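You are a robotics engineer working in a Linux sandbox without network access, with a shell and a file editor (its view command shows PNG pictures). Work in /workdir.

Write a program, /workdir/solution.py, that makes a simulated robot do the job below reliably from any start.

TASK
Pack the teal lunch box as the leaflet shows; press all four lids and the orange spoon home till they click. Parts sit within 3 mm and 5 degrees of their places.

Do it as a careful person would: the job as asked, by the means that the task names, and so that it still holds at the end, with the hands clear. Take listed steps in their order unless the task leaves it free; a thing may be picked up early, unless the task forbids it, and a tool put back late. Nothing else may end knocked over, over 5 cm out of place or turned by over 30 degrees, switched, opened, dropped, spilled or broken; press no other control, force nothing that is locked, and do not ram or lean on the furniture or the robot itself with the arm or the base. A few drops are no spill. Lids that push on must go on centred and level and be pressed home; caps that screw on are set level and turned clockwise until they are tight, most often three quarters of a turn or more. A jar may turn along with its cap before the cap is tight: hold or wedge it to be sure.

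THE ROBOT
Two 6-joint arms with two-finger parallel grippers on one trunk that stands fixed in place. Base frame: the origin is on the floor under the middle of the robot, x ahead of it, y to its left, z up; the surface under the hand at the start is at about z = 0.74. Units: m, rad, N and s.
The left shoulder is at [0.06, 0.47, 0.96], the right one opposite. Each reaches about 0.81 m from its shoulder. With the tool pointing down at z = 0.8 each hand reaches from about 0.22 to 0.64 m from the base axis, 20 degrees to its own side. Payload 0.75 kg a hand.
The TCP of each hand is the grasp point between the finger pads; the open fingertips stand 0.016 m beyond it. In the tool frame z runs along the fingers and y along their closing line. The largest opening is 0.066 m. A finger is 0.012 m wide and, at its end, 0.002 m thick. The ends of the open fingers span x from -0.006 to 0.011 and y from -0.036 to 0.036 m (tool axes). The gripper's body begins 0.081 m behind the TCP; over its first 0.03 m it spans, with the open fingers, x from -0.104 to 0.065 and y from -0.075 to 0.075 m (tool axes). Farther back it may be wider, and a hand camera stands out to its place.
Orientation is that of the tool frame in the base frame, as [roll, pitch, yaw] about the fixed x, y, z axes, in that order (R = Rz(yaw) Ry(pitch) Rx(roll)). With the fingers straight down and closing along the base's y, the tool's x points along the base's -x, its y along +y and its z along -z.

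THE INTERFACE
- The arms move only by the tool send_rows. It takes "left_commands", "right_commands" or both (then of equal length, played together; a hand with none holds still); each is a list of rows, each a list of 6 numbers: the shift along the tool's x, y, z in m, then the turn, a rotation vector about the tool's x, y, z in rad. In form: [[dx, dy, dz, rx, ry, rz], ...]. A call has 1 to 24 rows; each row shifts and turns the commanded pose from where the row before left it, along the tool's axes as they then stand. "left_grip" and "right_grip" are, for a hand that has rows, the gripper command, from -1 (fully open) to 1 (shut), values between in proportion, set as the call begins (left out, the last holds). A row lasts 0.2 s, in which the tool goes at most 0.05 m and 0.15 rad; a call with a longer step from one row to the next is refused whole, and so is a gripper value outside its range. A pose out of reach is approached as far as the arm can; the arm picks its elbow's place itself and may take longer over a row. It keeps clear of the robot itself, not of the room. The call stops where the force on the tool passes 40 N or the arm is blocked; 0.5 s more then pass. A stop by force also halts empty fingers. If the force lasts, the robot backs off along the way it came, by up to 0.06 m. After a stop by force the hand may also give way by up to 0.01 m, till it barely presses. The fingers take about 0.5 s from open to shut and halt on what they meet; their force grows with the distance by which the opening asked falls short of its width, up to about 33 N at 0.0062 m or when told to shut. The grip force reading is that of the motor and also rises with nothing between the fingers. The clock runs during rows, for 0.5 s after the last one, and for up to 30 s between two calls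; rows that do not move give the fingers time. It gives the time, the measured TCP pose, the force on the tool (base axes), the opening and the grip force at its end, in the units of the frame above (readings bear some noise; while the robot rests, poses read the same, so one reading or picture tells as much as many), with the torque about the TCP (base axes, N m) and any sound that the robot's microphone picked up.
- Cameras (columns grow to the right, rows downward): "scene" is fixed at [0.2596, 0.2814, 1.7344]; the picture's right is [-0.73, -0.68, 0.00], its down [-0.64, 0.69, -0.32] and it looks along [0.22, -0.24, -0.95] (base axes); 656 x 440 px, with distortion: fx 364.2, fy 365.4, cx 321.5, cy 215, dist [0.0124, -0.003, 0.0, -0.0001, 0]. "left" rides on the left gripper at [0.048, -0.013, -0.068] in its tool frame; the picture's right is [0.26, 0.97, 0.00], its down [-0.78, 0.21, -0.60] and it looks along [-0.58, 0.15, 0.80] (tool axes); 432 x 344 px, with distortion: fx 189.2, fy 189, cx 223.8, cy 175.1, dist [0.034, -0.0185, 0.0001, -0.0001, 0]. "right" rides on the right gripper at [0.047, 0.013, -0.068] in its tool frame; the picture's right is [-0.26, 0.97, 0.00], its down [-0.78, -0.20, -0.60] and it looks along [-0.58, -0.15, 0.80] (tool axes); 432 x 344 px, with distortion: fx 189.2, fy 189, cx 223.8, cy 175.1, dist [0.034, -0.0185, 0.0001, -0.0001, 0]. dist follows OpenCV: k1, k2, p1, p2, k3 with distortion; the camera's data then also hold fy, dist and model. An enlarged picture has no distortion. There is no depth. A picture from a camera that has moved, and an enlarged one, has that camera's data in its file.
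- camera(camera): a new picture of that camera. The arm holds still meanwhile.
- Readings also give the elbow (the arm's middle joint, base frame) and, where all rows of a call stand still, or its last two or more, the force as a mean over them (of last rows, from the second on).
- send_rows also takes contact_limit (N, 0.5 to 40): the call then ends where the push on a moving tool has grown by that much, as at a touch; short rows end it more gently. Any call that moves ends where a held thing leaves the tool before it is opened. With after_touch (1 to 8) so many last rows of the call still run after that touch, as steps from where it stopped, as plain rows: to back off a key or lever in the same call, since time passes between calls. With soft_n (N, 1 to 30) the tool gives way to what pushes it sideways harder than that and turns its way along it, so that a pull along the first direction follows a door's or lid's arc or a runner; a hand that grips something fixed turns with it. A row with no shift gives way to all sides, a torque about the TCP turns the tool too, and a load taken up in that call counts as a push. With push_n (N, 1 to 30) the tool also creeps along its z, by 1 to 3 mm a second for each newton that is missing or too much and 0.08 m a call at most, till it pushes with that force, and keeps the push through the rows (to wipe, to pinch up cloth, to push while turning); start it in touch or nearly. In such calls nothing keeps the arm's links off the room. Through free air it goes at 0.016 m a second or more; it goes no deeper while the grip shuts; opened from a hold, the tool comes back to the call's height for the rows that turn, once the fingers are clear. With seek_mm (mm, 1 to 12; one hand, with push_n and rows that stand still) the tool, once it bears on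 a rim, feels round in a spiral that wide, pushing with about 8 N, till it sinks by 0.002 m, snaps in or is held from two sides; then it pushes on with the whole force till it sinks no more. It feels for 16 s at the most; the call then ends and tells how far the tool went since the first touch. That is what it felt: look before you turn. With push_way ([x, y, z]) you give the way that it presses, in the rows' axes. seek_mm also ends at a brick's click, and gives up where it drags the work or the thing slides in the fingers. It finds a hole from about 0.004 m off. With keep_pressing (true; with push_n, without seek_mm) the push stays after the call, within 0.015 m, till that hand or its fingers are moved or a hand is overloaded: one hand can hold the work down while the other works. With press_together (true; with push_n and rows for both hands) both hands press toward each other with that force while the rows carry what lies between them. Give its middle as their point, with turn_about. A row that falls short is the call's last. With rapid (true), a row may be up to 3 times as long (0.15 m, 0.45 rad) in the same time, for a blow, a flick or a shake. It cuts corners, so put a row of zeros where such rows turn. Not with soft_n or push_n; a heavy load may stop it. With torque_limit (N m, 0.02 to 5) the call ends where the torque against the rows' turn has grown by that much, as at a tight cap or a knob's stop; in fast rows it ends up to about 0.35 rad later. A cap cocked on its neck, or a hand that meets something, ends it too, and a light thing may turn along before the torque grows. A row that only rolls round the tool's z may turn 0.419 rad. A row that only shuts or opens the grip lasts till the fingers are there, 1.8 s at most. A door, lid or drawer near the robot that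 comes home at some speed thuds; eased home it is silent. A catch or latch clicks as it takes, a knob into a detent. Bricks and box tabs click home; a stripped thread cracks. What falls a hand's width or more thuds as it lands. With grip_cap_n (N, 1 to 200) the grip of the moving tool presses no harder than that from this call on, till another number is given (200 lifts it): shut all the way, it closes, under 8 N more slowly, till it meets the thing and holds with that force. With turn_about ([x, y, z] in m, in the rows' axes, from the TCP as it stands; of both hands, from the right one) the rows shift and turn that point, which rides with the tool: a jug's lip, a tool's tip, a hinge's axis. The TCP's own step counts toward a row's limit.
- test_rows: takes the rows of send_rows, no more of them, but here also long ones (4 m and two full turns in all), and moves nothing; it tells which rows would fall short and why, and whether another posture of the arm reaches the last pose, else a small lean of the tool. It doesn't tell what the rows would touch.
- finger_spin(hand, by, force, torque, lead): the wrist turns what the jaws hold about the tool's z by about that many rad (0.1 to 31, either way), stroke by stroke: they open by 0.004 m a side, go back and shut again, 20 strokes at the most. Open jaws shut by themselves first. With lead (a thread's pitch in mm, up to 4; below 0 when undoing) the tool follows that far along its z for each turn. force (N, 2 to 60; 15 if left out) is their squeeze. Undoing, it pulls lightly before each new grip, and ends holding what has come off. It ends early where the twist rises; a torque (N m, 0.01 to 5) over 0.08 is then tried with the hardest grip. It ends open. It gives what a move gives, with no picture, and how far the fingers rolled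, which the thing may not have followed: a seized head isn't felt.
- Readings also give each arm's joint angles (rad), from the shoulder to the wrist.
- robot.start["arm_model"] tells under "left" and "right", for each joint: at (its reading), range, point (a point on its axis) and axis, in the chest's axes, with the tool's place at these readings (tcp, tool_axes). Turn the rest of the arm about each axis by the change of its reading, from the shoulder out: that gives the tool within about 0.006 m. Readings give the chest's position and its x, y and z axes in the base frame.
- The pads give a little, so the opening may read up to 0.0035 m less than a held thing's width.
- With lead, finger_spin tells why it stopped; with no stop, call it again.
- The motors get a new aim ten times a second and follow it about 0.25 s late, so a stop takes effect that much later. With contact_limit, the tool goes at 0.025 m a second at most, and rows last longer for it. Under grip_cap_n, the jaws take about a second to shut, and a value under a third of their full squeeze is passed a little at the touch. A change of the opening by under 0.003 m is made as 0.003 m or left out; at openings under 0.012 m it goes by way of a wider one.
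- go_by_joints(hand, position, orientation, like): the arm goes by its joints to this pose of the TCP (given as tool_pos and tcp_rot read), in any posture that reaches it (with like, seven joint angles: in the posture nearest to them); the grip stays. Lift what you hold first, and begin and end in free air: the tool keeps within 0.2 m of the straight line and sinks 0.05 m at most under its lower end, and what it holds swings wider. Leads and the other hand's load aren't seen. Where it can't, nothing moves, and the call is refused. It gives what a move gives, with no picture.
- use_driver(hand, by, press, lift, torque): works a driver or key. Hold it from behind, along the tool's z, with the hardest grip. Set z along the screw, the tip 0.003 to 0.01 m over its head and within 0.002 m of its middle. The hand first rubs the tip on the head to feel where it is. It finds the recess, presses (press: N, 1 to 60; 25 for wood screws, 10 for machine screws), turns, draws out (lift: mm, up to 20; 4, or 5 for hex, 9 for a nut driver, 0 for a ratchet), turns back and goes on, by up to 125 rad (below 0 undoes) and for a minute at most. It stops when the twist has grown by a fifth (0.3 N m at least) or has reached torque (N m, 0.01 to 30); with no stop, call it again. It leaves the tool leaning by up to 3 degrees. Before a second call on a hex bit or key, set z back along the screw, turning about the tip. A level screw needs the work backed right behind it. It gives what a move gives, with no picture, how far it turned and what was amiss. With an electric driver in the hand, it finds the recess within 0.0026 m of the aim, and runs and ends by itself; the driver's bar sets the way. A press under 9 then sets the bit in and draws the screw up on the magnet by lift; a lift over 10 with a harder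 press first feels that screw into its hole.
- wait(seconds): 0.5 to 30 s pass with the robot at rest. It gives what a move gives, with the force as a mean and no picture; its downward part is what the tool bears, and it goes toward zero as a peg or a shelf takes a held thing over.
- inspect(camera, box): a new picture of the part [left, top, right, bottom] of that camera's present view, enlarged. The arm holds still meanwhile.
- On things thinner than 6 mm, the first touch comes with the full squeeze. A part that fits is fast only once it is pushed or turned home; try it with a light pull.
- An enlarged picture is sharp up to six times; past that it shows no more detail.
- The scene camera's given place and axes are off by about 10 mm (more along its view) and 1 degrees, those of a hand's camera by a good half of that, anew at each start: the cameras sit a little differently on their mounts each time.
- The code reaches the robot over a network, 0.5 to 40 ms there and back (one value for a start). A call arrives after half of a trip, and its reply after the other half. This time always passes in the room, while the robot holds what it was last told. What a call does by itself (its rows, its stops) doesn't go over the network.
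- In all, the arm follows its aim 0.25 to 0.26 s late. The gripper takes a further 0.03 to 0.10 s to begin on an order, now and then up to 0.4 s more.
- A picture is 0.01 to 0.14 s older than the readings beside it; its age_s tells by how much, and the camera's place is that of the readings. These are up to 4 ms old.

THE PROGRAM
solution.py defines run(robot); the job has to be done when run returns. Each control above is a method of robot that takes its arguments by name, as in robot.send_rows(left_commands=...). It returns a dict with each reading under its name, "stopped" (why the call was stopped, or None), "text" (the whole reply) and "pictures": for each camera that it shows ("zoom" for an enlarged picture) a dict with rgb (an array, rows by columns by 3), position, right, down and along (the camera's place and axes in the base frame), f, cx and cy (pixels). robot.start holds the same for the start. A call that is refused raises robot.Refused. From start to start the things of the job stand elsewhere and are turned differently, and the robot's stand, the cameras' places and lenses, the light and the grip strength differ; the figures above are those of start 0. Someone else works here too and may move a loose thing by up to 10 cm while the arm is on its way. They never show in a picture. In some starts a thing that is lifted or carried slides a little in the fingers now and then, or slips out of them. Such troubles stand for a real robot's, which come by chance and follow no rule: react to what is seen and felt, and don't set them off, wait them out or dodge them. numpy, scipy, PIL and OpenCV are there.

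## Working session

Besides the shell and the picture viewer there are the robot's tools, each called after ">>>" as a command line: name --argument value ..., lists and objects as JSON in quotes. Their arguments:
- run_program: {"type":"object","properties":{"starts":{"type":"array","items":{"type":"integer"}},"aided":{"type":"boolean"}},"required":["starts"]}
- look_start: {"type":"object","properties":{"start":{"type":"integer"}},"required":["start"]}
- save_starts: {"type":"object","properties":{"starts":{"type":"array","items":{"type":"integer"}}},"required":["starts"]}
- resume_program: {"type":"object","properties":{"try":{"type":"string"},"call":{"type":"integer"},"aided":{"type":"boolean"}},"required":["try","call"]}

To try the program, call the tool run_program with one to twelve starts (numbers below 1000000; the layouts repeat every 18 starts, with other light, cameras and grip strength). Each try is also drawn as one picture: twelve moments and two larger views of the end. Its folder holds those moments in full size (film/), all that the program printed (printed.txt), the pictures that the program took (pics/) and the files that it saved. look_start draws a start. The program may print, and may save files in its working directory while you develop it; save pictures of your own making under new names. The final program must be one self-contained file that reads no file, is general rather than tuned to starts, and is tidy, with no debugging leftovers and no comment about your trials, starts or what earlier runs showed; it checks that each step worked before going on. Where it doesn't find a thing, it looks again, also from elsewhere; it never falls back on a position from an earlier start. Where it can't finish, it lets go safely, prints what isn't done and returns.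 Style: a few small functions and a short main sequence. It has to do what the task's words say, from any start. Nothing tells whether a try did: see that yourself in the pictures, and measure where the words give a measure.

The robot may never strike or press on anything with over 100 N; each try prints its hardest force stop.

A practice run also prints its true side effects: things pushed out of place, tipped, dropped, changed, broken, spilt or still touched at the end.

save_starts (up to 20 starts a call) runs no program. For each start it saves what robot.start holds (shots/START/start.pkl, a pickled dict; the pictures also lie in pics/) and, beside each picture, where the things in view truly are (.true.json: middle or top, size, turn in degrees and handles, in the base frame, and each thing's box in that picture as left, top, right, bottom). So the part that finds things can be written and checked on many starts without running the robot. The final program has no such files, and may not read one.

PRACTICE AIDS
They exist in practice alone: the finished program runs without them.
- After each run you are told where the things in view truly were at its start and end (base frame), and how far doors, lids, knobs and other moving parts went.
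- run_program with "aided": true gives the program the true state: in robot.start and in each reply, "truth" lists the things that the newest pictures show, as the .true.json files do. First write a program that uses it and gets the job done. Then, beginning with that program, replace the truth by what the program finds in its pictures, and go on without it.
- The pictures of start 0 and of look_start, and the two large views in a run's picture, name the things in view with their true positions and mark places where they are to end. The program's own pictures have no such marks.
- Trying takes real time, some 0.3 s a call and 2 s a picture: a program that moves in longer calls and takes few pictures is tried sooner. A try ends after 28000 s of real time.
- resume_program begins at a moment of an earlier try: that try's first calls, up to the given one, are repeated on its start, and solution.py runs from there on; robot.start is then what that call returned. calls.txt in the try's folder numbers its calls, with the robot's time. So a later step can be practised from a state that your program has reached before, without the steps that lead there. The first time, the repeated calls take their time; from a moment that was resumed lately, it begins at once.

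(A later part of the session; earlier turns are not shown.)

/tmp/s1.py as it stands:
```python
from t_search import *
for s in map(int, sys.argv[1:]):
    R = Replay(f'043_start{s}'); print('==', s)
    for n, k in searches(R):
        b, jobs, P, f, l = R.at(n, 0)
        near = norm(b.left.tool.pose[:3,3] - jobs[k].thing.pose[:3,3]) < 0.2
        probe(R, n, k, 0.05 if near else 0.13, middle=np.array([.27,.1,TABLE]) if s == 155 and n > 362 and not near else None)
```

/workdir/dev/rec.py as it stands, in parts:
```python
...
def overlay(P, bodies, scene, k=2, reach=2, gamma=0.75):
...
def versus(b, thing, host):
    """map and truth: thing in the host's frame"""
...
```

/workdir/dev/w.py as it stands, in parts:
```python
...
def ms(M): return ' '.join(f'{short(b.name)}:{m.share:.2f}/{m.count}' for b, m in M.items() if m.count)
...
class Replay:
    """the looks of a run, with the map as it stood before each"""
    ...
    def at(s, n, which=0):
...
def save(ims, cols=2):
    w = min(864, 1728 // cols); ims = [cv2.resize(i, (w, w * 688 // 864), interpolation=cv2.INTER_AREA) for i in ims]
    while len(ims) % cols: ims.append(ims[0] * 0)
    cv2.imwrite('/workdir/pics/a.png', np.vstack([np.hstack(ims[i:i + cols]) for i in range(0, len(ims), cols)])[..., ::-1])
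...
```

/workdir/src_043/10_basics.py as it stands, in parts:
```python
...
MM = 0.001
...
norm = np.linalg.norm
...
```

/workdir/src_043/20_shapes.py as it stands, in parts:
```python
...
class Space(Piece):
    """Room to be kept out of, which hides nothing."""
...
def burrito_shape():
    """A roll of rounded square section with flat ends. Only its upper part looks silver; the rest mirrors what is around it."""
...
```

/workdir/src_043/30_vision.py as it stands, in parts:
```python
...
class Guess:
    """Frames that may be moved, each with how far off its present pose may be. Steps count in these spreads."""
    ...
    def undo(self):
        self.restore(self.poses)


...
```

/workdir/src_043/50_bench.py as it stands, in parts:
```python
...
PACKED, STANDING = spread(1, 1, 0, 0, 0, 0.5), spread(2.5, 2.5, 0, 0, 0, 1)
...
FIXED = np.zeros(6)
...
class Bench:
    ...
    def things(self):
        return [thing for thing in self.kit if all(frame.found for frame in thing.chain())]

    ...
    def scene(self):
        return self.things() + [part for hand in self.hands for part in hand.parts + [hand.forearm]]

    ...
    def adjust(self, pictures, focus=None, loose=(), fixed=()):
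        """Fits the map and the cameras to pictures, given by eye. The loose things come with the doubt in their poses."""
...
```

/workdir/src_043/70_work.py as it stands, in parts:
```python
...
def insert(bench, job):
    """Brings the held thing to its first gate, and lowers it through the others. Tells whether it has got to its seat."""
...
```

```bash
cd /workdir && time ./p <<'EOF'
import sys; sys.argv = ['', '155']
exec(open('/tmp/s1.py').read())
EOF
```

```text
== 155
226 g0: err   0.2 cl 0.96 | g1: err   0.2 cl 1.04 | g1.5: err   0.2 cl 1.07 | g2.5: err   0.1 cl 1.13
294 g0: err  37.4 cl 0.53 | g1: err  37.4 cl 0.63 | g1.5: err  37.4 cl 0.67 | g2.5: err  37.4 cl 0.77
301 g0: err  81.8 cl 0.56 | g1: err   2.9 cl 0.69 | g1.5: err   7.1 cl 0.65 | g2.5: err   4.0 cl 0.72
438 g0: err  25.4 cl 0.53 | g1: err  27.8 cl 0.49 | g1.5: err  52.6 cl 0.52 | g2.5: err  30.8 cl 0.56
475 g0: err 123.3 cl 0.52 | g1: err 123.8 cl 0.40 | g1.5: err 133.5 cl 0.36 | g2.5: err 123.9 cl 0.54
482 g0: err  52.9 cl 0.57 | g1: err  58.3 cl 0.53 | g1.5: err 130.1 cl 0.56 | g2.5: err  75.2 cl 0.59
485 g0: err   4.0 cl 0.61 | g1: err 137.8 cl 0.63 | g1.5: err 137.8 cl 0.65 | g2.5: err 137.8 cl 0.69
488 g0: err  91.5 cl 0.51 | g1: err  57.7 cl 0.56 | g1.5: err  57.8 cl 0.58 | g2.5: err 139.5 cl 0.64
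515 g0: err 102.1 cl 0.57 | g1: err 102.1 cl 0.60 | g1.5: err 102.1 cl 0.62 | g2.5: err 102.1 cl 0.65
558 g0: err 116.4 cl 0.56 | g1: err 119.0 cl 0.46 | g1.5: err 119.0 cl 0.46 | g2.5: err 135.8 cl 0.48
real	0m10.225s
user	0m10.135s
sys	0m0.087s
```

```bash
cd /workdir && grep -H -E "TROUBLE.*(left the tool|slipped out|has slid)" runs/0[23]*/log.txt | sed -E 's/the (left|right) arm fell short: //; s/; the commanded.*//' | cut -c6-140 | tail -70; grep -H -E "left the tool|slipped|slid" runs/040*/printed.txt | cut -c6-150
```

```text
024_start9/log.txt:[104 200 260] TROUBLE the left arm was stopped: stopped in row 10 (left hand): the held thing left the tool
024_start9/log.txt:[426 884 782] TROUBLE the left arm was stopped: stopped in row 7 (left hand): the held thing left the tool
024_start9/log.txt:[666 1407 1249] TROUBLE the left arm was stopped: stopped in row 6 (left hand): the held thing left the tool
024_start9/log.txt:[676 1428 1270] TROUBLE the left arm was stopped: stopped in row 7 (left hand): the held thing left the tool
025_start0/log.txt:[694 1263 1872] TROUBLE lunch box lid: the right arm was stopped: stopped in row 4 (right hand): the held thing left
025_start8/log.txt:[544 996 1543] TROUBLE foil burrito: the left arm was stopped: stopped in row 7 (left hand): the held thing left the
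026_start114/log.txt:[354 644 893] TROUBLE green pot lid: the green pot lid has slid in the fingers
026_start117/log.txt:[832 1597 2247] TROUBLE lunch box lid: the lunch box lid has slid in the fingers
026_start119/log.txt:[508 918 1218] TROUBLE foil burrito: the left arm was stopped: stopped in row 18 (left hand): the held thing left 
026_start120/log.txt:[620 1157 1624] TROUBLE foil burrito: the left arm was stopped: stopped in row 10 (left hand): the held thing left
028_start106/log.txt:[409 766 933] TROUBLE yellow queso pot: the left arm was stopped: stopped in row 7 (left hand): the held thing lef
028_start34/log.txt:[319 738 971] TROUBLE short divider: the right arm was stopped: stopped in row 17 (right hand): the held thing left
034_start55/log.txt:[485 783 1017] TROUBLE foil burrito: stopped in row 5 (left hand): the held thing left the tool
034_start58/log.txt:[558 916 1125] TROUBLE foil burrito: the foil burrito has slid in the fingers
034_start58/log.txt:[563 926 1142] TROUBLE foil burrito: the foil burrito has slid in the fingers
034_start71/log.txt:[468 747 911] TROUBLE foil burrito: the foil burrito has slid in the fingers
035_start78/log.txt:[250 418 621] TROUBLE red salsa pot: stopped in row 6 (left hand): the held thing left the tool
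036_start73/log.txt:[386 629 918] TROUBLE red pot lid: the red pot lid has slid in the fingers
036_start88/log.txt:[207 357 536] TROUBLE green guacamole pot: stopped in row 5 (left hand): the held thing left the tool
036_start88/log.txt:[607 1032 1615] TROUBLE blue ice pack: stopped in row 9 (left hand): the held thing left the tool
037_start102/log.txt:[674 1127 2259] TROUBLE mandarin: the mandarin has slid in the fingers
037_start94/log.txt:[649 1063 2028] TROUBLE mandarin: the mandarin has slid in the fingers
037_start94/log.txt:[659 1081 2064] TROUBLE mandarin: the mandarin has slid in the fingers
037_start94/log.txt:[734 1212 2271] TROUBLE mandarin: the mandarin has slid in the fingers
037_start97/log.txt:[524 869 1857] TROUBLE foil burrito: stopped in row 12 (left hand): the held thing left the tool
037_start99/log.txt:[588 1038 1952] TROUBLE foil burrito: the foil burrito has slid in the fingers
037_start99/log.txt:[601 1062 2000] TROUBLE foil burrito: the foil burrito has slid in the fingers
038_start129/log.txt:[527 891 1332] TROUBLE foil burrito: stopped in row 10 (left hand): the held thing left the tool
038_start130/log.txt:[252 423 642] TROUBLE green guacamole pot: stopped in row 6 (left hand): the held thing left the tool
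038_start130/log.txt:[719 1190 1740] TROUBLE lunch box lid: stopped in row 5 (right hand): the held thing left the tool
038_start134/log.txt:[483 806 1229] TROUBLE foil burrito: stopped in row 10 (left hand): the held thing left the tool
039_start138/log.txt:[619 1036 1422] TROUBLE blue ice pack: stopped in row 9 (left hand): the held thing left the tool
039_start138/log.txt:[645 1075 1495] TROUBLE blue ice pack: stopped in row 4 (left hand): the held thing left the tool
039_start140/log.txt:[574 964 1220] TROUBLE foil burrito: stopped in row 6 (left hand): the held thing left the tool
039_start141/log.txt:[547 911 1136] TROUBLE foil burrito: the foil burrito has slid in the fingers
039_start147/log.txt:[124 213 289] TROUBLE long divider: the long divider has slid in the fingers
040_start148/printed.txt:foil burrito: the left arm fell short: stopped in row 8 (left hand): the held thing left the tool; the commanded pose is
040_start150/printed.txt:short divider: the short divider has slid in the fingers
040_start152/printed.txt:foil burrito: the left arm fell short: stopped in row 1 (left hand): the held thing left the tool; the commanded pose is
040_start155/printed.txt:red salsa pot: the left arm fell short: stopped in row 5 (left hand): the held thing left the tool; the commanded pose i
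040_start155/printed.txt:foil burrito: the foil burrito has slid in the fingers
040_start155/printed.txt:foil burrito: the foil burrito has slid in the fingers
040_start155/printed.txt:blue ice pack: the left arm fell short: stopped in row 10 (left hand): the held thing left the tool; the commanded pose 
040_start157/printed.txt:yellow queso pot: the left arm fell short: stopped in row 12 (left hand): the held thing left the tool; the commanded po
040_start158/printed.txt:yellow queso pot: the left arm fell short: stopped in row 10 (left hand): the held thing left the tool; the commanded po
040_start159/printed.txt:foil burrito: the left arm fell short: stopped in row 8 (left hand): the held thing left the tool; the commanded pose is
```

```bash
cd /workdir && ./p <<'EOF'
from w import *
import w
ims = []
for s, n in ((149, 292), (159, 392), (157, 383), (148, 375)):
    R = Replay(f'043_start{s}')
    b, jobs, P, f, l = R.at(n, -1)
    t = jobs[10].thing; before = t.local
    M = b.adjust(P, f, l)
    print(s, n, 'before', before[:2,3]/MM, 'after', t.local[:2,3]/MM, ms(M), versus(b, t, b.box))
    h, p = next(iter(P.items()))
    ims.append(overlay(p, b.things(), b.scene(), 2))
save(ims, 2)
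EOF
```

```text
149 292 before [-52.21 -10.55] after [-52.14 -10.25] tealunbox:0.85/119 lunboxlid:0.79/49 londiv:0.88/53 shodiv:0.65/19 shodiv:0.72/14 greguapot:0.75/12 grepotlid:0.56/5 redpotlid:0.87/35 foibur:0.73/45 foibur:0.63/42 bluicepac:0.83/19 man:0.87/41 oraspo:0.76/25 boa:0.56/30 tra:0.86/24 true [-52.75 -14.92  -7.  ] yaw -2 tilt [2, 2] map-true [0.61 4.67 0.4 ]
159 392 before [-52.47 -10.91] after [-52.37 -12.99] tealunbox:0.73/55 lunboxlid:0.85/22 londiv:0.85/62 shodiv:0.79/30 shodiv:0.58/32 greguapot:0.86/33 redpotlid:0.83/25 foibur:0.53/41 foibur:0.66/38 oraspo:0.79/24 boa:0.54/20 tra:0.84/33 true [-52.5  -14.45  -7.  ] yaw -2 tilt [2, 2] map-true [0.13 1.45 0.4 ]
157 383 before [-53.04 -13.39] after [-51.76  -9.26] tealunbox:0.80/105 lunboxlid:0.20/1 londiv:0.79/44 shodiv:0.58/15 shodiv:0.60/6 redpotlid:0.79/24 foibur:0.78/46 foibur:0.75/40 bluicepac:0.76/13 man:0.83/31 oraspo:0.76/17 boa:0.73/18 tra:0.81/17 true [-51.77 -13.31  -7.  ] yaw -1 tilt [2, 2] map-true [0.01 4.05 0.4 ]
148 375 before [-53.9  -12.89] after [-53.8  -12.94] tealunbox:0.82/133 lunboxlid:0.56/5 londiv:0.86/60 shodiv:0.69/35 shodiv:0.88/39 greguapot:0.60/6 grepotlid:0.50/4 redpotlid:0.86/32 foibur:0.80/41 foibur:0.57/43 bluicepac:0.71/10 man:0.86/40 oraspo:0.86/32 boa:0.80/16 tra:0.82/18 true [-53.88 -13.74  -7.  ] yaw 1 tilt [2, 2] map-true [0.09 0.8  0.4 ]
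```

View /workdir/pics/a.png

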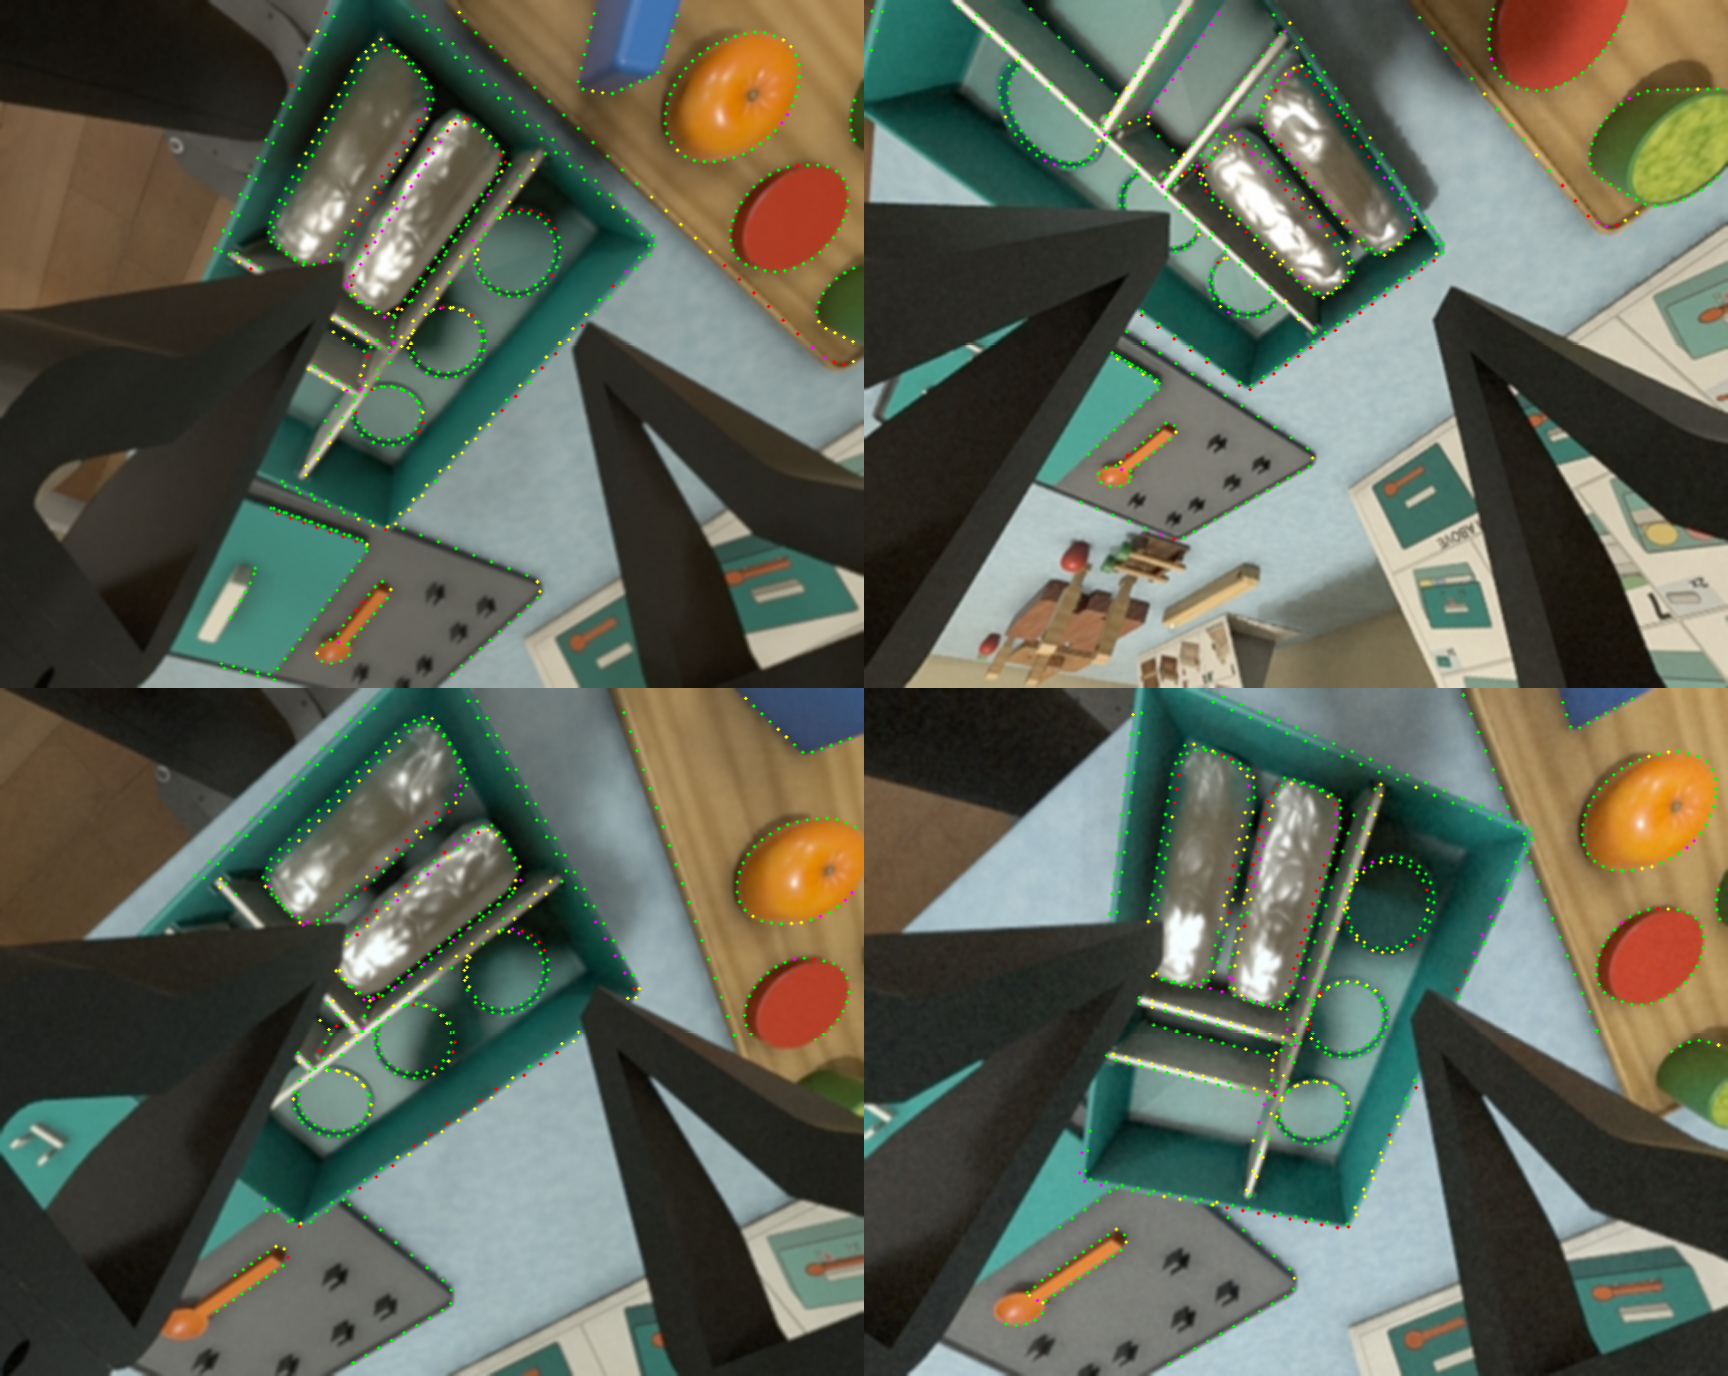

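```bash
cd /workdir && sed -n 1,75p src/20_shapes.py && cat > dev/t_gauge.py <<'EOF'
from w import *
import w
base_like = likeness
def lk(rgb, colour): return GAIN[0] * np.log(rgb[..., 1] + 8) if colour == 'sheen' else base_like(rgb, colour)
GAIN = [3]
w.likeness = lk; w.DETAILS = w.DETAILS + ('sheen',)
def gauges(R):
    for e in R.S:
        if e[2] == ['left'] and len(e[4]) == 1 and e[-1]['names'][list(e[4])[0]] == 'foil burrito' and np.allclose(list(e[4].values())[0], STANDING): yield e[0], list(e[4])[0]
def truth_of(b, t):
    s = versus(b, t, b.box)
    return np.array(s.split('map-true [')[1].rstrip(']').split(), float)[:2]
def test(runs, variants):
    rows = []
    for run in runs:
        R = Replay(run)
        for n, i in gauges(R):
            b, jobs, P, f, l = R.at(n, -1); t = b.kit[i]
            w.TAP.seen = {}
            try: e0 = truth_of(b, t)
            except Exception: continue
            if norm(e0) > 12: continue
            g = Guess({**{x: FIXED for x in b.kit}, b.left.tool: FIXED}); true = at(*-e0) @ t.local; row = []; mem = b.left.memories, b.left.doubt
            for name, setup in variants.items():
                for x in b.kit:
                    if x.name == 'foil burrito': setup(x)
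                for dy in (-3, 3):
                    g.undo(); b.left.memories, b.left.doubt = mem; t.local = at(0, dy) @ true
                    b.adjust(P, f, l); row.append(truth_of(b, t))
            rows.append(row); print(run[-3:], n, 'first' if t is jobs[9].thing else 'second', np.array(row)[:, 1].round(1), flush=True)
    return np.array(rows)
def v(sil, foil, ends='any'):
    def f(x): x.pieces[0].colour, x.pieces[-1].colour = sil, foil; x.pieces[1].colour = x.pieces[2].colour = ends
    return f
V = dict(old=v('any', 'foil'), pol=v('sheen', 'foil'), only=v('sheen', None), nof=v('any', None))
EOF
cat > /tmp/g1.py <<'EOF'
from t_gauge import *
r = test([f'043_start{s}' for s in S], V); np.save(f'/tmp/g{S[0]}.npy', r)
EOF
(./p > /tmp/o1 2>&1 <<'EOF'
S = [148, 149, 150, 152, 153, 156]
exec(open('/tmp/g1.py').read())
EOF
) & timeout 280 ./p <<'EOF'
S = [154, 155, 157, 158, 159]
exec(open('/tmp/g1.py').read())
EOF
wait; cat /tmp/o1
```

```text
# ---------------------------------------------------------------- shapes, in mm from the middle of a thing's foot

class Piece:
    """A convex solid. If it has a colour, its outline is looked for, from the height floor up.

    Within its halo, the edges of other things can't be told from its own.
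    """

    def __init__(self, points, colour=None, solid=True, floor=-np.inf, halo=0):
        self.points, self.colour, self.floor, self.halo = np.vstack(points) * MM, colour, floor * MM, halo * MM
        self.middle = (self.points.min(0) + self.points.max(0)) / 2
        self.radius = norm(self.points - self.middle, axis=1).max()
        self.planes = np.unique(ConvexHull(self.points).equations.round(7), axis=0) if solid else None

    def edges(self, spacing):
        """Points along the solid's edges, and across its faces."""
        pairs = {tuple(sorted(pair)) for face in ConvexHull(self.points).simplices for pair in combinations(face, 2)}
        return np.vstack([np.linspace(a, b, int(norm(b - a) / spacing) + 2) for a, b in self.points[list(pairs)]])

    def cut(self, depths):
        """Its part in front of a plane, given how far its points lie before that."""
        front, back = depths > 0, depths <= 0
        share = (depths[front, None] / (depths[front, None] - depths[back]))[..., None]
        crossings = self.points[front, None] * (1 - share) + self.points[back] * share
        return np.vstack([self.points[front], crossings.reshape(-1, 3)])

    def corners(self, pixels):
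        return cv2.convexHull(pixels.astype(np.float32), returnPoints=False)[:, 0]

    def hides(self, eye, points, foreign):
        rays = points - eye
        hidden = norm(np.cross(rays, self.middle - eye), axis=1) < (self.radius + self.halo) * norm(rays, axis=1)
        normals = self.planes[:, :3]
        slope = rays[hidden] @ normals.T + 1e-12
        crossing = -(normals @ eye + self.planes[:, 3] + 0.3 * MM - self.halo * foreign[hidden, None]) / slope
        hidden[hidden] = np.where(slope < 0, crossing, 0).max(1) < np.where(slope > 0, crossing, 1).min(1).clip(max=1)
        return hidden


class Line(Piece):
    """A closed edge, with its colour on the left as seen from above."""

    def __init__(self, points, colour):
        super().__init__(points, colour, solid=False)

    def cut(self, depths):
        ahead, deeper = np.roll(self.points, -1, 0), np.roll(depths, -1)
        crossings = self.points + (ahead - self.points) * (depths / (depths - deeper + 1e-12))[:, None]
        return np.stack([self.points, crossings], 1)[np.c_[depths > 0, depths * deeper < 0]]

    def corners(self, pixels):
        return np.arange(len(pixels))[::-1]


class Face(Line):
    """The rim of a face, which shows only from the front."""

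    def corners(self, pixels):
        return super().corners(pixels)[:None if cv2.contourArea(pixels.astype(np.float32), oriented=True) < 0 else 1]


class Space(Piece):
    """Room to be kept out of, which hides nothing."""

    def hides(self, eye, points, foreign):
        return np.zeros(len(points), bool)


class Body(Frame):
    """A thing. It looks the same after a turn by period degrees; if ends is 2, only details tell one end from the other.

    A thin one may lean, or hang high, in what holds it. Fallen are its shapes when it is one and two quarter turns from upright.
    """
154 232 first [ 0.3  0.8 -0.3  3.9 -0.3 -0.1  0.   0.6]
154 254 first [ 0.1  0.6 -0.4  3.7 -0.4 -0.3 -0.1  0.4]
154 280 first [-0.3 -0.1 -0.6  3.2 -0.6 -0.5 -0.4 -0.2]
154 310 first [-0.6 -0.3 -1.4  2.7 -1.5 -1.3 -0.8 -0.3]
154 337 first [-0.6 -0.5 -0.8  2.8 -5.4 -0.6 -0.6 -0.5]
154 362 first [-1.1 -0.8 -1.8  2.5 -1.8 -1.6 -1.4 -0.9]
154 391 first [-0.4 -0.2 -0.6  2.9 -5.4 -5.4 -0.4 -0.2]
154 418 first [-0.6 -0.3 -1.1  2.9 -1.2 -1.  -0.8 -0.5]
154 446 first [ 0.6  0.7 -4.8  4.2 -6.6  3.   0.6  0.7]
154 487 second [-0.7 -0.4 -0.6 -0.3 -0.4 -0.1 -0.4 -0.2]
154 514 second [-0.5 -0.2 -0.4 -0.1 -0.2  0.2 -0.2  0.2]
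154 541 second [-1.1 -0.7 -1.1 -0.7 -0.9 -0.  -0.9 -0.2]
155 232 first [-0.   0.3 -0.   0.3  0.1  0.4  0.2  0.4]
155 269 first [-0.4 -0.2 -0.4 -0.2 -0.4 -0.2 -0.4 -0.2]
157 268 first [ 0.1  0.4  0.6  0.9  0.1  0.5 -0.3 -0.1]
157 296 first [ 0.1  3.2  0.6  2.7  0.3  0.5 -0.2  0. ]
157 331 second [-0.   4.5  0.   0.5  0.1  0.6  0.   4.6]
157 357 second [0.3 5.  0.3 0.7 0.5 0.8 0.5 0.7]
157 383 second [4.  4.1 1.3 1.4 1.3 1.4 1.3 4.1]
158 254 first [ 0.8  1.   3.5  3.7 -4.4  0.1  0.5  0.9]
158 278 first [ 0.9  1.2  3.8  3.9 -4.2  0.4  0.5  0.8]
158 301 first [ 0.1  0.4  3.   3.2 -5.3 -5.  -0.1  0.2]
158 329 first [-0.1  0.2  2.9  3.2 -5.4  3.  -0.2  0.1]
158 355 first [-0.4 -0.   2.6  2.9 -5.6  3.  -0.5 -0.2]
158 400 second [0.6 0.9 0.3 0.6 0.3 0.6 0.5 0.8]
158 422 second [-0.5 -0.2 -0.   0.2 -0.   3.7 -0.6 -0.2]
158 452 second [-0.7 -0.6 -0.7 -0.5 -0.6 -0.5 -0.7 -0.5]
159 301 first [-0.8 -0.5 -1.1 -0.8 -1.3 -1.  -0.9 -0.7]
159 329 first [-0.2  0.   1.6  2.4 -4.3 -3.6 -0.3 -0.1]
159 364 second [-0.3 -0.1 -0.2  0.  -0.2 -0.  -0.4 -0.2]
159 392 second [-1.1  1.4 -1.1 -0.8 -1.2 -0.8 -1.1 -0.8]
148 338 first [0.5 0.6 0.5 0.7 0.1 0.3 0.2 0.3]
148 375 second [0.7 4.6 0.9 1.  0.9 1.  0.6 0.9]
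149 228 first [ 1.3  1.5  1.4  1.6 -0.   0.6  0.3  0.8]
149 255 first [1.  1.1 0.9 1.3 0.1 0.4 0.2 0.5]
149 292 second [4.6 4.6 0.9 1.7 1.  1.5 1.  4.6]
150 289 first [ 0.8  1.   1.   1.1 -0.3  0.7 -0.3  0.2]
150 315 first [ 1.6  1.7  1.6  3.9  1.4  1.6 -5.   1.5]
150 353 second [4.4 4.4 1.6 1.8 1.7 1.8 1.7 4.4]
150 380 second [0.5 0.9 0.6 1.  0.8 1.2 0.7 1.1]
152 242 first [ 0.6  0.9  1.2  1.5 -0.2  1.  -0.   0.2]
152 271 first [-0.4 -0.1 -0.   0.2 -0.5 -0.1 -0.6 -0.4]
152 344 second [-0.2  4.1  0.2  0.6  0.5  0.8  0.4  0.7]
152 377 second [-0.5  2.6 -0.1  0.1 -0.1  0.2 -0.6  2.7]
153 265 first [0.7 1.  1.  1.2 0.3 0.7 0.2 0.4]
153 292 first [0.5 3.5 0.7 3.  0.6 0.7 0.2 0.4]
153 328 second [0.7 0.9 0.8 0.9 0.7 0.8 0.4 0.8]
153 351 second [0.1 4.  0.3 0.5 0.3 0.6 0.2 0.5]
153 377 second [-0.4 -0.3 -0.3 -0.2 -0.3 -0.2 -0.4 -0.3]
156 278 first [ 0.   0.5  0.3  0.7 -0.2  0.1 -0.2  0. ]
156 306 first [0.7 0.8 0.8 1.  0.7 0.9 0.5 0.7]
156 344 second [0.1 0.2 0.2 0.2 0.2 0.3 0.1 0.2]
156 368 second [-0.4 -0.4 -0.4 -0.3 -0.4 -0.3 -0.4 -0.3]
```

```bash
cd /workdir && cat >> dev/t_gauge.py <<'EOF'
def lk(rgb, colour):
    if colour == 'sheen': return 3 * np.log(rgb[..., 1] + 8)
    if colour == 'sheen2': return 3 * np.log(rgb[..., 1] + 8) + base_like(rgb, 'foil')
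    return base_like(rgb, colour)
w.likeness = lk; w.DETAILS = w.DETAILS + ('sheen2',)
def v2(sil, foil, extra):
    def f(x):
        x.pieces = burrito_shape(); x.pieces[0].colour, x.pieces[-1].colour = sil, foil
        if extra: x.pieces.insert(1, Space([x.pieces[0].points / MM], extra))
    return f
V = dict(a=v2('sheen2', 'foil', None), b=v2('sheen2', None, None), c=v2('any', 'foil', 'sheen'), d=v2('any', None, 'sheen'))
EOF
(./p > /tmp/o1 2>&1 <<'EOF'
S = [148, 149, 150, 152, 153, 156, 151]
exec(open('/tmp/g1.py').read())
EOF
) & timeout 280 ./p <<'EOF'
S = [154, 155, 157, 158, 159]
exec(open('/tmp/g1.py').read())
EOF
wait; cat /tmp/o1; sed -n 75,110p src/20_shapes.py
```

```text
154 232 first [-0.3  3.8 -0.4 -0.2 -0.1  0.  -0.2 -0. ]
154 254 first [-0.4  3.7 -0.4 -0.2 -0.3 -0.1 -0.3 -0.2]
154 280 first [-0.6  3.2 -0.6 -0.4 -0.5 -0.4 -0.5 -0.4]
154 310 first [-1.4  2.7 -1.5 -1.3 -1.3 -1.2 -1.3 -1.2]
154 337 first [-0.8  2.8 -5.3 -0.6 -0.7 -0.6 -0.7 -0.6]
154 362 first [-1.7  2.5 -1.8 -1.7 -1.6 -1.5 -1.7 -1.5]
154 391 first [ 2.6  3.  -5.  -5.5 -0.4 -0.3 -0.4 -0.3]
154 418 first [-1.1  3.  -1.2 -1.  -1.  -0.8 -1.  -0.9]
154 446 first [ 0.5  3.6 -6.5  1.   0.6  0.7 -6.6  0.7]
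154 487 second [-0.6 -0.3 -0.4 -0.1 -0.5 -0.3 -0.4 -0.2]
154 514 second [-0.4 -0.1 -0.2  0.2 -0.3 -0.  -0.1  0.1]
154 541 second [-1.1 -0.7 -0.9 -0.  -1.  -0.6 -0.8 -0.3]
155 232 first [-0.1  0.2  0.   0.3  0.1  0.3  0.2  0.4]
155 269 first [-0.4 -0.2 -0.4 -0.1 -0.4 -0.2 -0.4 -0.2]
157 268 first [ 0.6  0.9  0.2  0.5  0.1  0.4 -0.2  0. ]
157 296 first [0.7 2.8 0.2 0.5 0.2 0.4 0.  0.2]
157 331 second [0.  0.5 0.1 0.6 0.  0.4 0.1 0.4]
157 357 second [0.4 0.7 0.4 0.8 0.4 0.7 0.5 0.8]
157 383 second [1.3 1.4 1.3 1.5 1.3 1.4 1.3 1.4]
158 254 first [ 0.8  3.7 -0.   0.8  0.4  0.8  0.1  0.5]
158 278 first [ 3.8  3.9 -3.7  1.2  0.5  0.7  0.4  0.6]
158 301 first [ 3.   3.2 -5.3  0.4 -0.   0.3 -5.6  0.1]
158 329 first [ 2.9  3.1 -5.5  0.3 -0.1  0.1 -5.7  0. ]
158 355 first [ 2.6  2.9 -4.5 -0.1 -0.4 -0.1 -6.  -0.3]
158 400 second [0.3 0.6 0.3 0.6 0.4 0.6 0.4 0.6]
158 422 second [-0.   0.2  0.   3.6 -0.3 -0.1 -0.2 -0. ]
158 452 second [-0.7 -0.5 -0.6 -0.4 -0.7 -0.6 -0.6 -0.5]
159 301 first [-1.1 -0.9 -1.3 -1.  -1.  -0.8 -1.1 -0.9]
159 329 first [ 0.7  2.5 -3.9  0.3 -0.2  0.  -3.6 -0.1]
159 364 second [-0.2 -0.  -0.2 -0.1 -0.3 -0.1 -0.3 -0.2]
159 392 second [-1.1 -0.8 -1.2 -0.8 -1.  -0.8 -1.1 -0.8]
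148 338 first [0.7 0.9 0.4 0.6 0.4 0.5 0.2 0.3]
148 375 second [0.9 1.1 0.9 1.  0.9 1.  0.9 1. ]
149 228 first [ 1.5  1.7 -0.1  1.2  1.1  1.3  0.3  0.6]
149 255 first [1.4 1.5 0.8 1.1 0.4 0.8 0.2 0.4]
149 292 second [1.  1.7 1.  1.6 1.  1.5 1.  1.4]
150 289 first [ 1.   1.1  0.7  0.9  0.4  0.9 -0.2  0. ]
150 315 first [1.7 4.  1.5 1.6 1.5 1.6 1.4 1.5]
150 353 second [1.6 1.8 1.7 1.8 1.6 4.3 1.7 1.7]
150 380 second [0.6 1.  0.8 1.1 0.7 1.  0.9 1. ]
152 242 first [ 1.2  1.6 -0.4  1.   0.4  0.8  0.1  0.3]
152 271 first [ 0.1  2.3 -0.1  0.1 -0.4 -0.2 -0.5 -0.4]
152 344 second [0.2 0.5 0.5 0.8 0.3 0.4 0.4 0.6]
152 377 second [-0.1  0.1 -0.1  0.2 -0.2 -0.  -0.2  0. ]
153 265 first [1.1 1.3 0.7 1.  0.6 0.8 0.3 0.4]
153 292 first [0.8 3.2 0.6 0.7 0.6 0.7 0.4 0.6]
153 328 second [0.7 0.9 0.6 0.8 0.7 0.8 0.6 0.8]
153 351 second [0.3 0.5 0.3 0.6 0.3 0.4 0.3 0.4]
153 377 second [-0.3 -0.2 -0.3 -0.2 -0.3 -0.3 -0.3 -0.3]
156 278 first [ 0.4  0.8 -0.   0.3  0.   0.2 -0.1  0. ]
156 306 first [1.  1.3 0.8 1.  0.7 0.8 0.6 0.8]
156 344 second [0.1 0.2 0.2 0.3 0.1 0.2 0.2 0.2]
156 368 second [-0.4 -0.3 -0.4 -0.3 -0.4 -0.4 -0.4 -0.3]
151 237 first [ 0.   0.5 -4.2  0.2  0.2  0.4 -4.3  0.3]
151 267 first [-0.1  0.3 -4.9  0.3  0.1  0.3 -5.   0.4]
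151 293 first [ 0.1  0.7 -4.5  1.   0.4  0.8 -4.6  0.8]
151 325 first [ 0.7  1.2 -3.5  1.3  0.8  1.  -3.8  1. ]
151 354 first [-0.   0.5 -5.   4.2  0.2  0.5 -4.8  4.3]
151 362 first [ 0.2  0.4 -4.6  0.7  0.3  0.5 -5.   0.7]
151 384 first [-1.  -0.6 -5.8  3.3 -0.8 -0.6 -0.7  3.8]
151 415 first [-0.3  0.  -4.5  0.2 -0.2  0.2 -0.1  0.2]
151 440 first [-0.7 -0.3 -4.4 -0.3 -0.4 -0.2 -0.4 -0.1]
151 463 first [-1.  -0.6 -1.   3.2 -0.8 -0.6 -0.7  3.4]
151 491 first [-0.2  0.2 -4.5  0.4  0.1  0.3  0.1  0.4]
151 517 first [-0.1  0.3 -4.3  0.4  0.2  0.4 -4.4  0.4]
151 539 first [-0.1  0.2 -4.2  3.6  0.1  0.2 -4.4  0.5]
151 562 first [ 0.1  0.4 -4.6  0.5  0.2  0.4  0.3  0.5]
    """

    def __init__(self, name, pieces, period=360, ends=1, thin=False, fallen=()):
        super().__init__(np.eye(4))
        self.thin = thin
        self.lost = 0  # how often it has had to be searched for again
        self.clarity = 0  # how well it showed when it was last looked for
        self.name, self.shapes, self.period, self.ends, self.found = name, [pieces, *fallen], period * DEG, ends, False
        self.symmetries = np.array([at(yaw=yaw) for yaw in range(0, 360, period)])
        self.lie(0)

    def lie(self, tipped):
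        """Takes the shape that it has when it is so many quarter turns from upright."""
        self.tipped, self.pieces = tipped, self.shapes[tipped]
        self.askew = spread(0, 0, 1.5, 2.5, 2.5, 0) * (self.thin + tipped)
        self.points = np.vstack([piece.points for piece in self.pieces])
        self.radius = norm(self.points[:, :2], axis=1).max()
        self.middle = np.array([0, 0, self.points[:, 2].max() / 2])

    def resembles(self, other):
        """Whether both are round and of one colour."""
        return max(self.period, other.period) < 90 * DEG and self.pieces[0].colour == other.pieces[0].colour


def circle(radius, z, x=0, y=0):
    angles = np.arange(48) * np.pi / 24
    return np.c_[x + radius * np.cos(angles), y + radius * np.sin(angles), np.full(48, z)]


def rounded(length, width, radius, z):
    angles = (np.arange(4)[:, None] + np.linspace(0, 1, 4)).ravel() * np.pi / 2
    centres = np.repeat([(1, 1), (-1, 1), (-1, -1), (1, -1)], 4, axis=0) * (length / 2 - radius, width / 2 - radius)
    return np.c_[centres + radius * np.c_[np.cos(angles), np.sin(angles)], np.full(16, z)]


def slab(length, width, radius, *levels):
```

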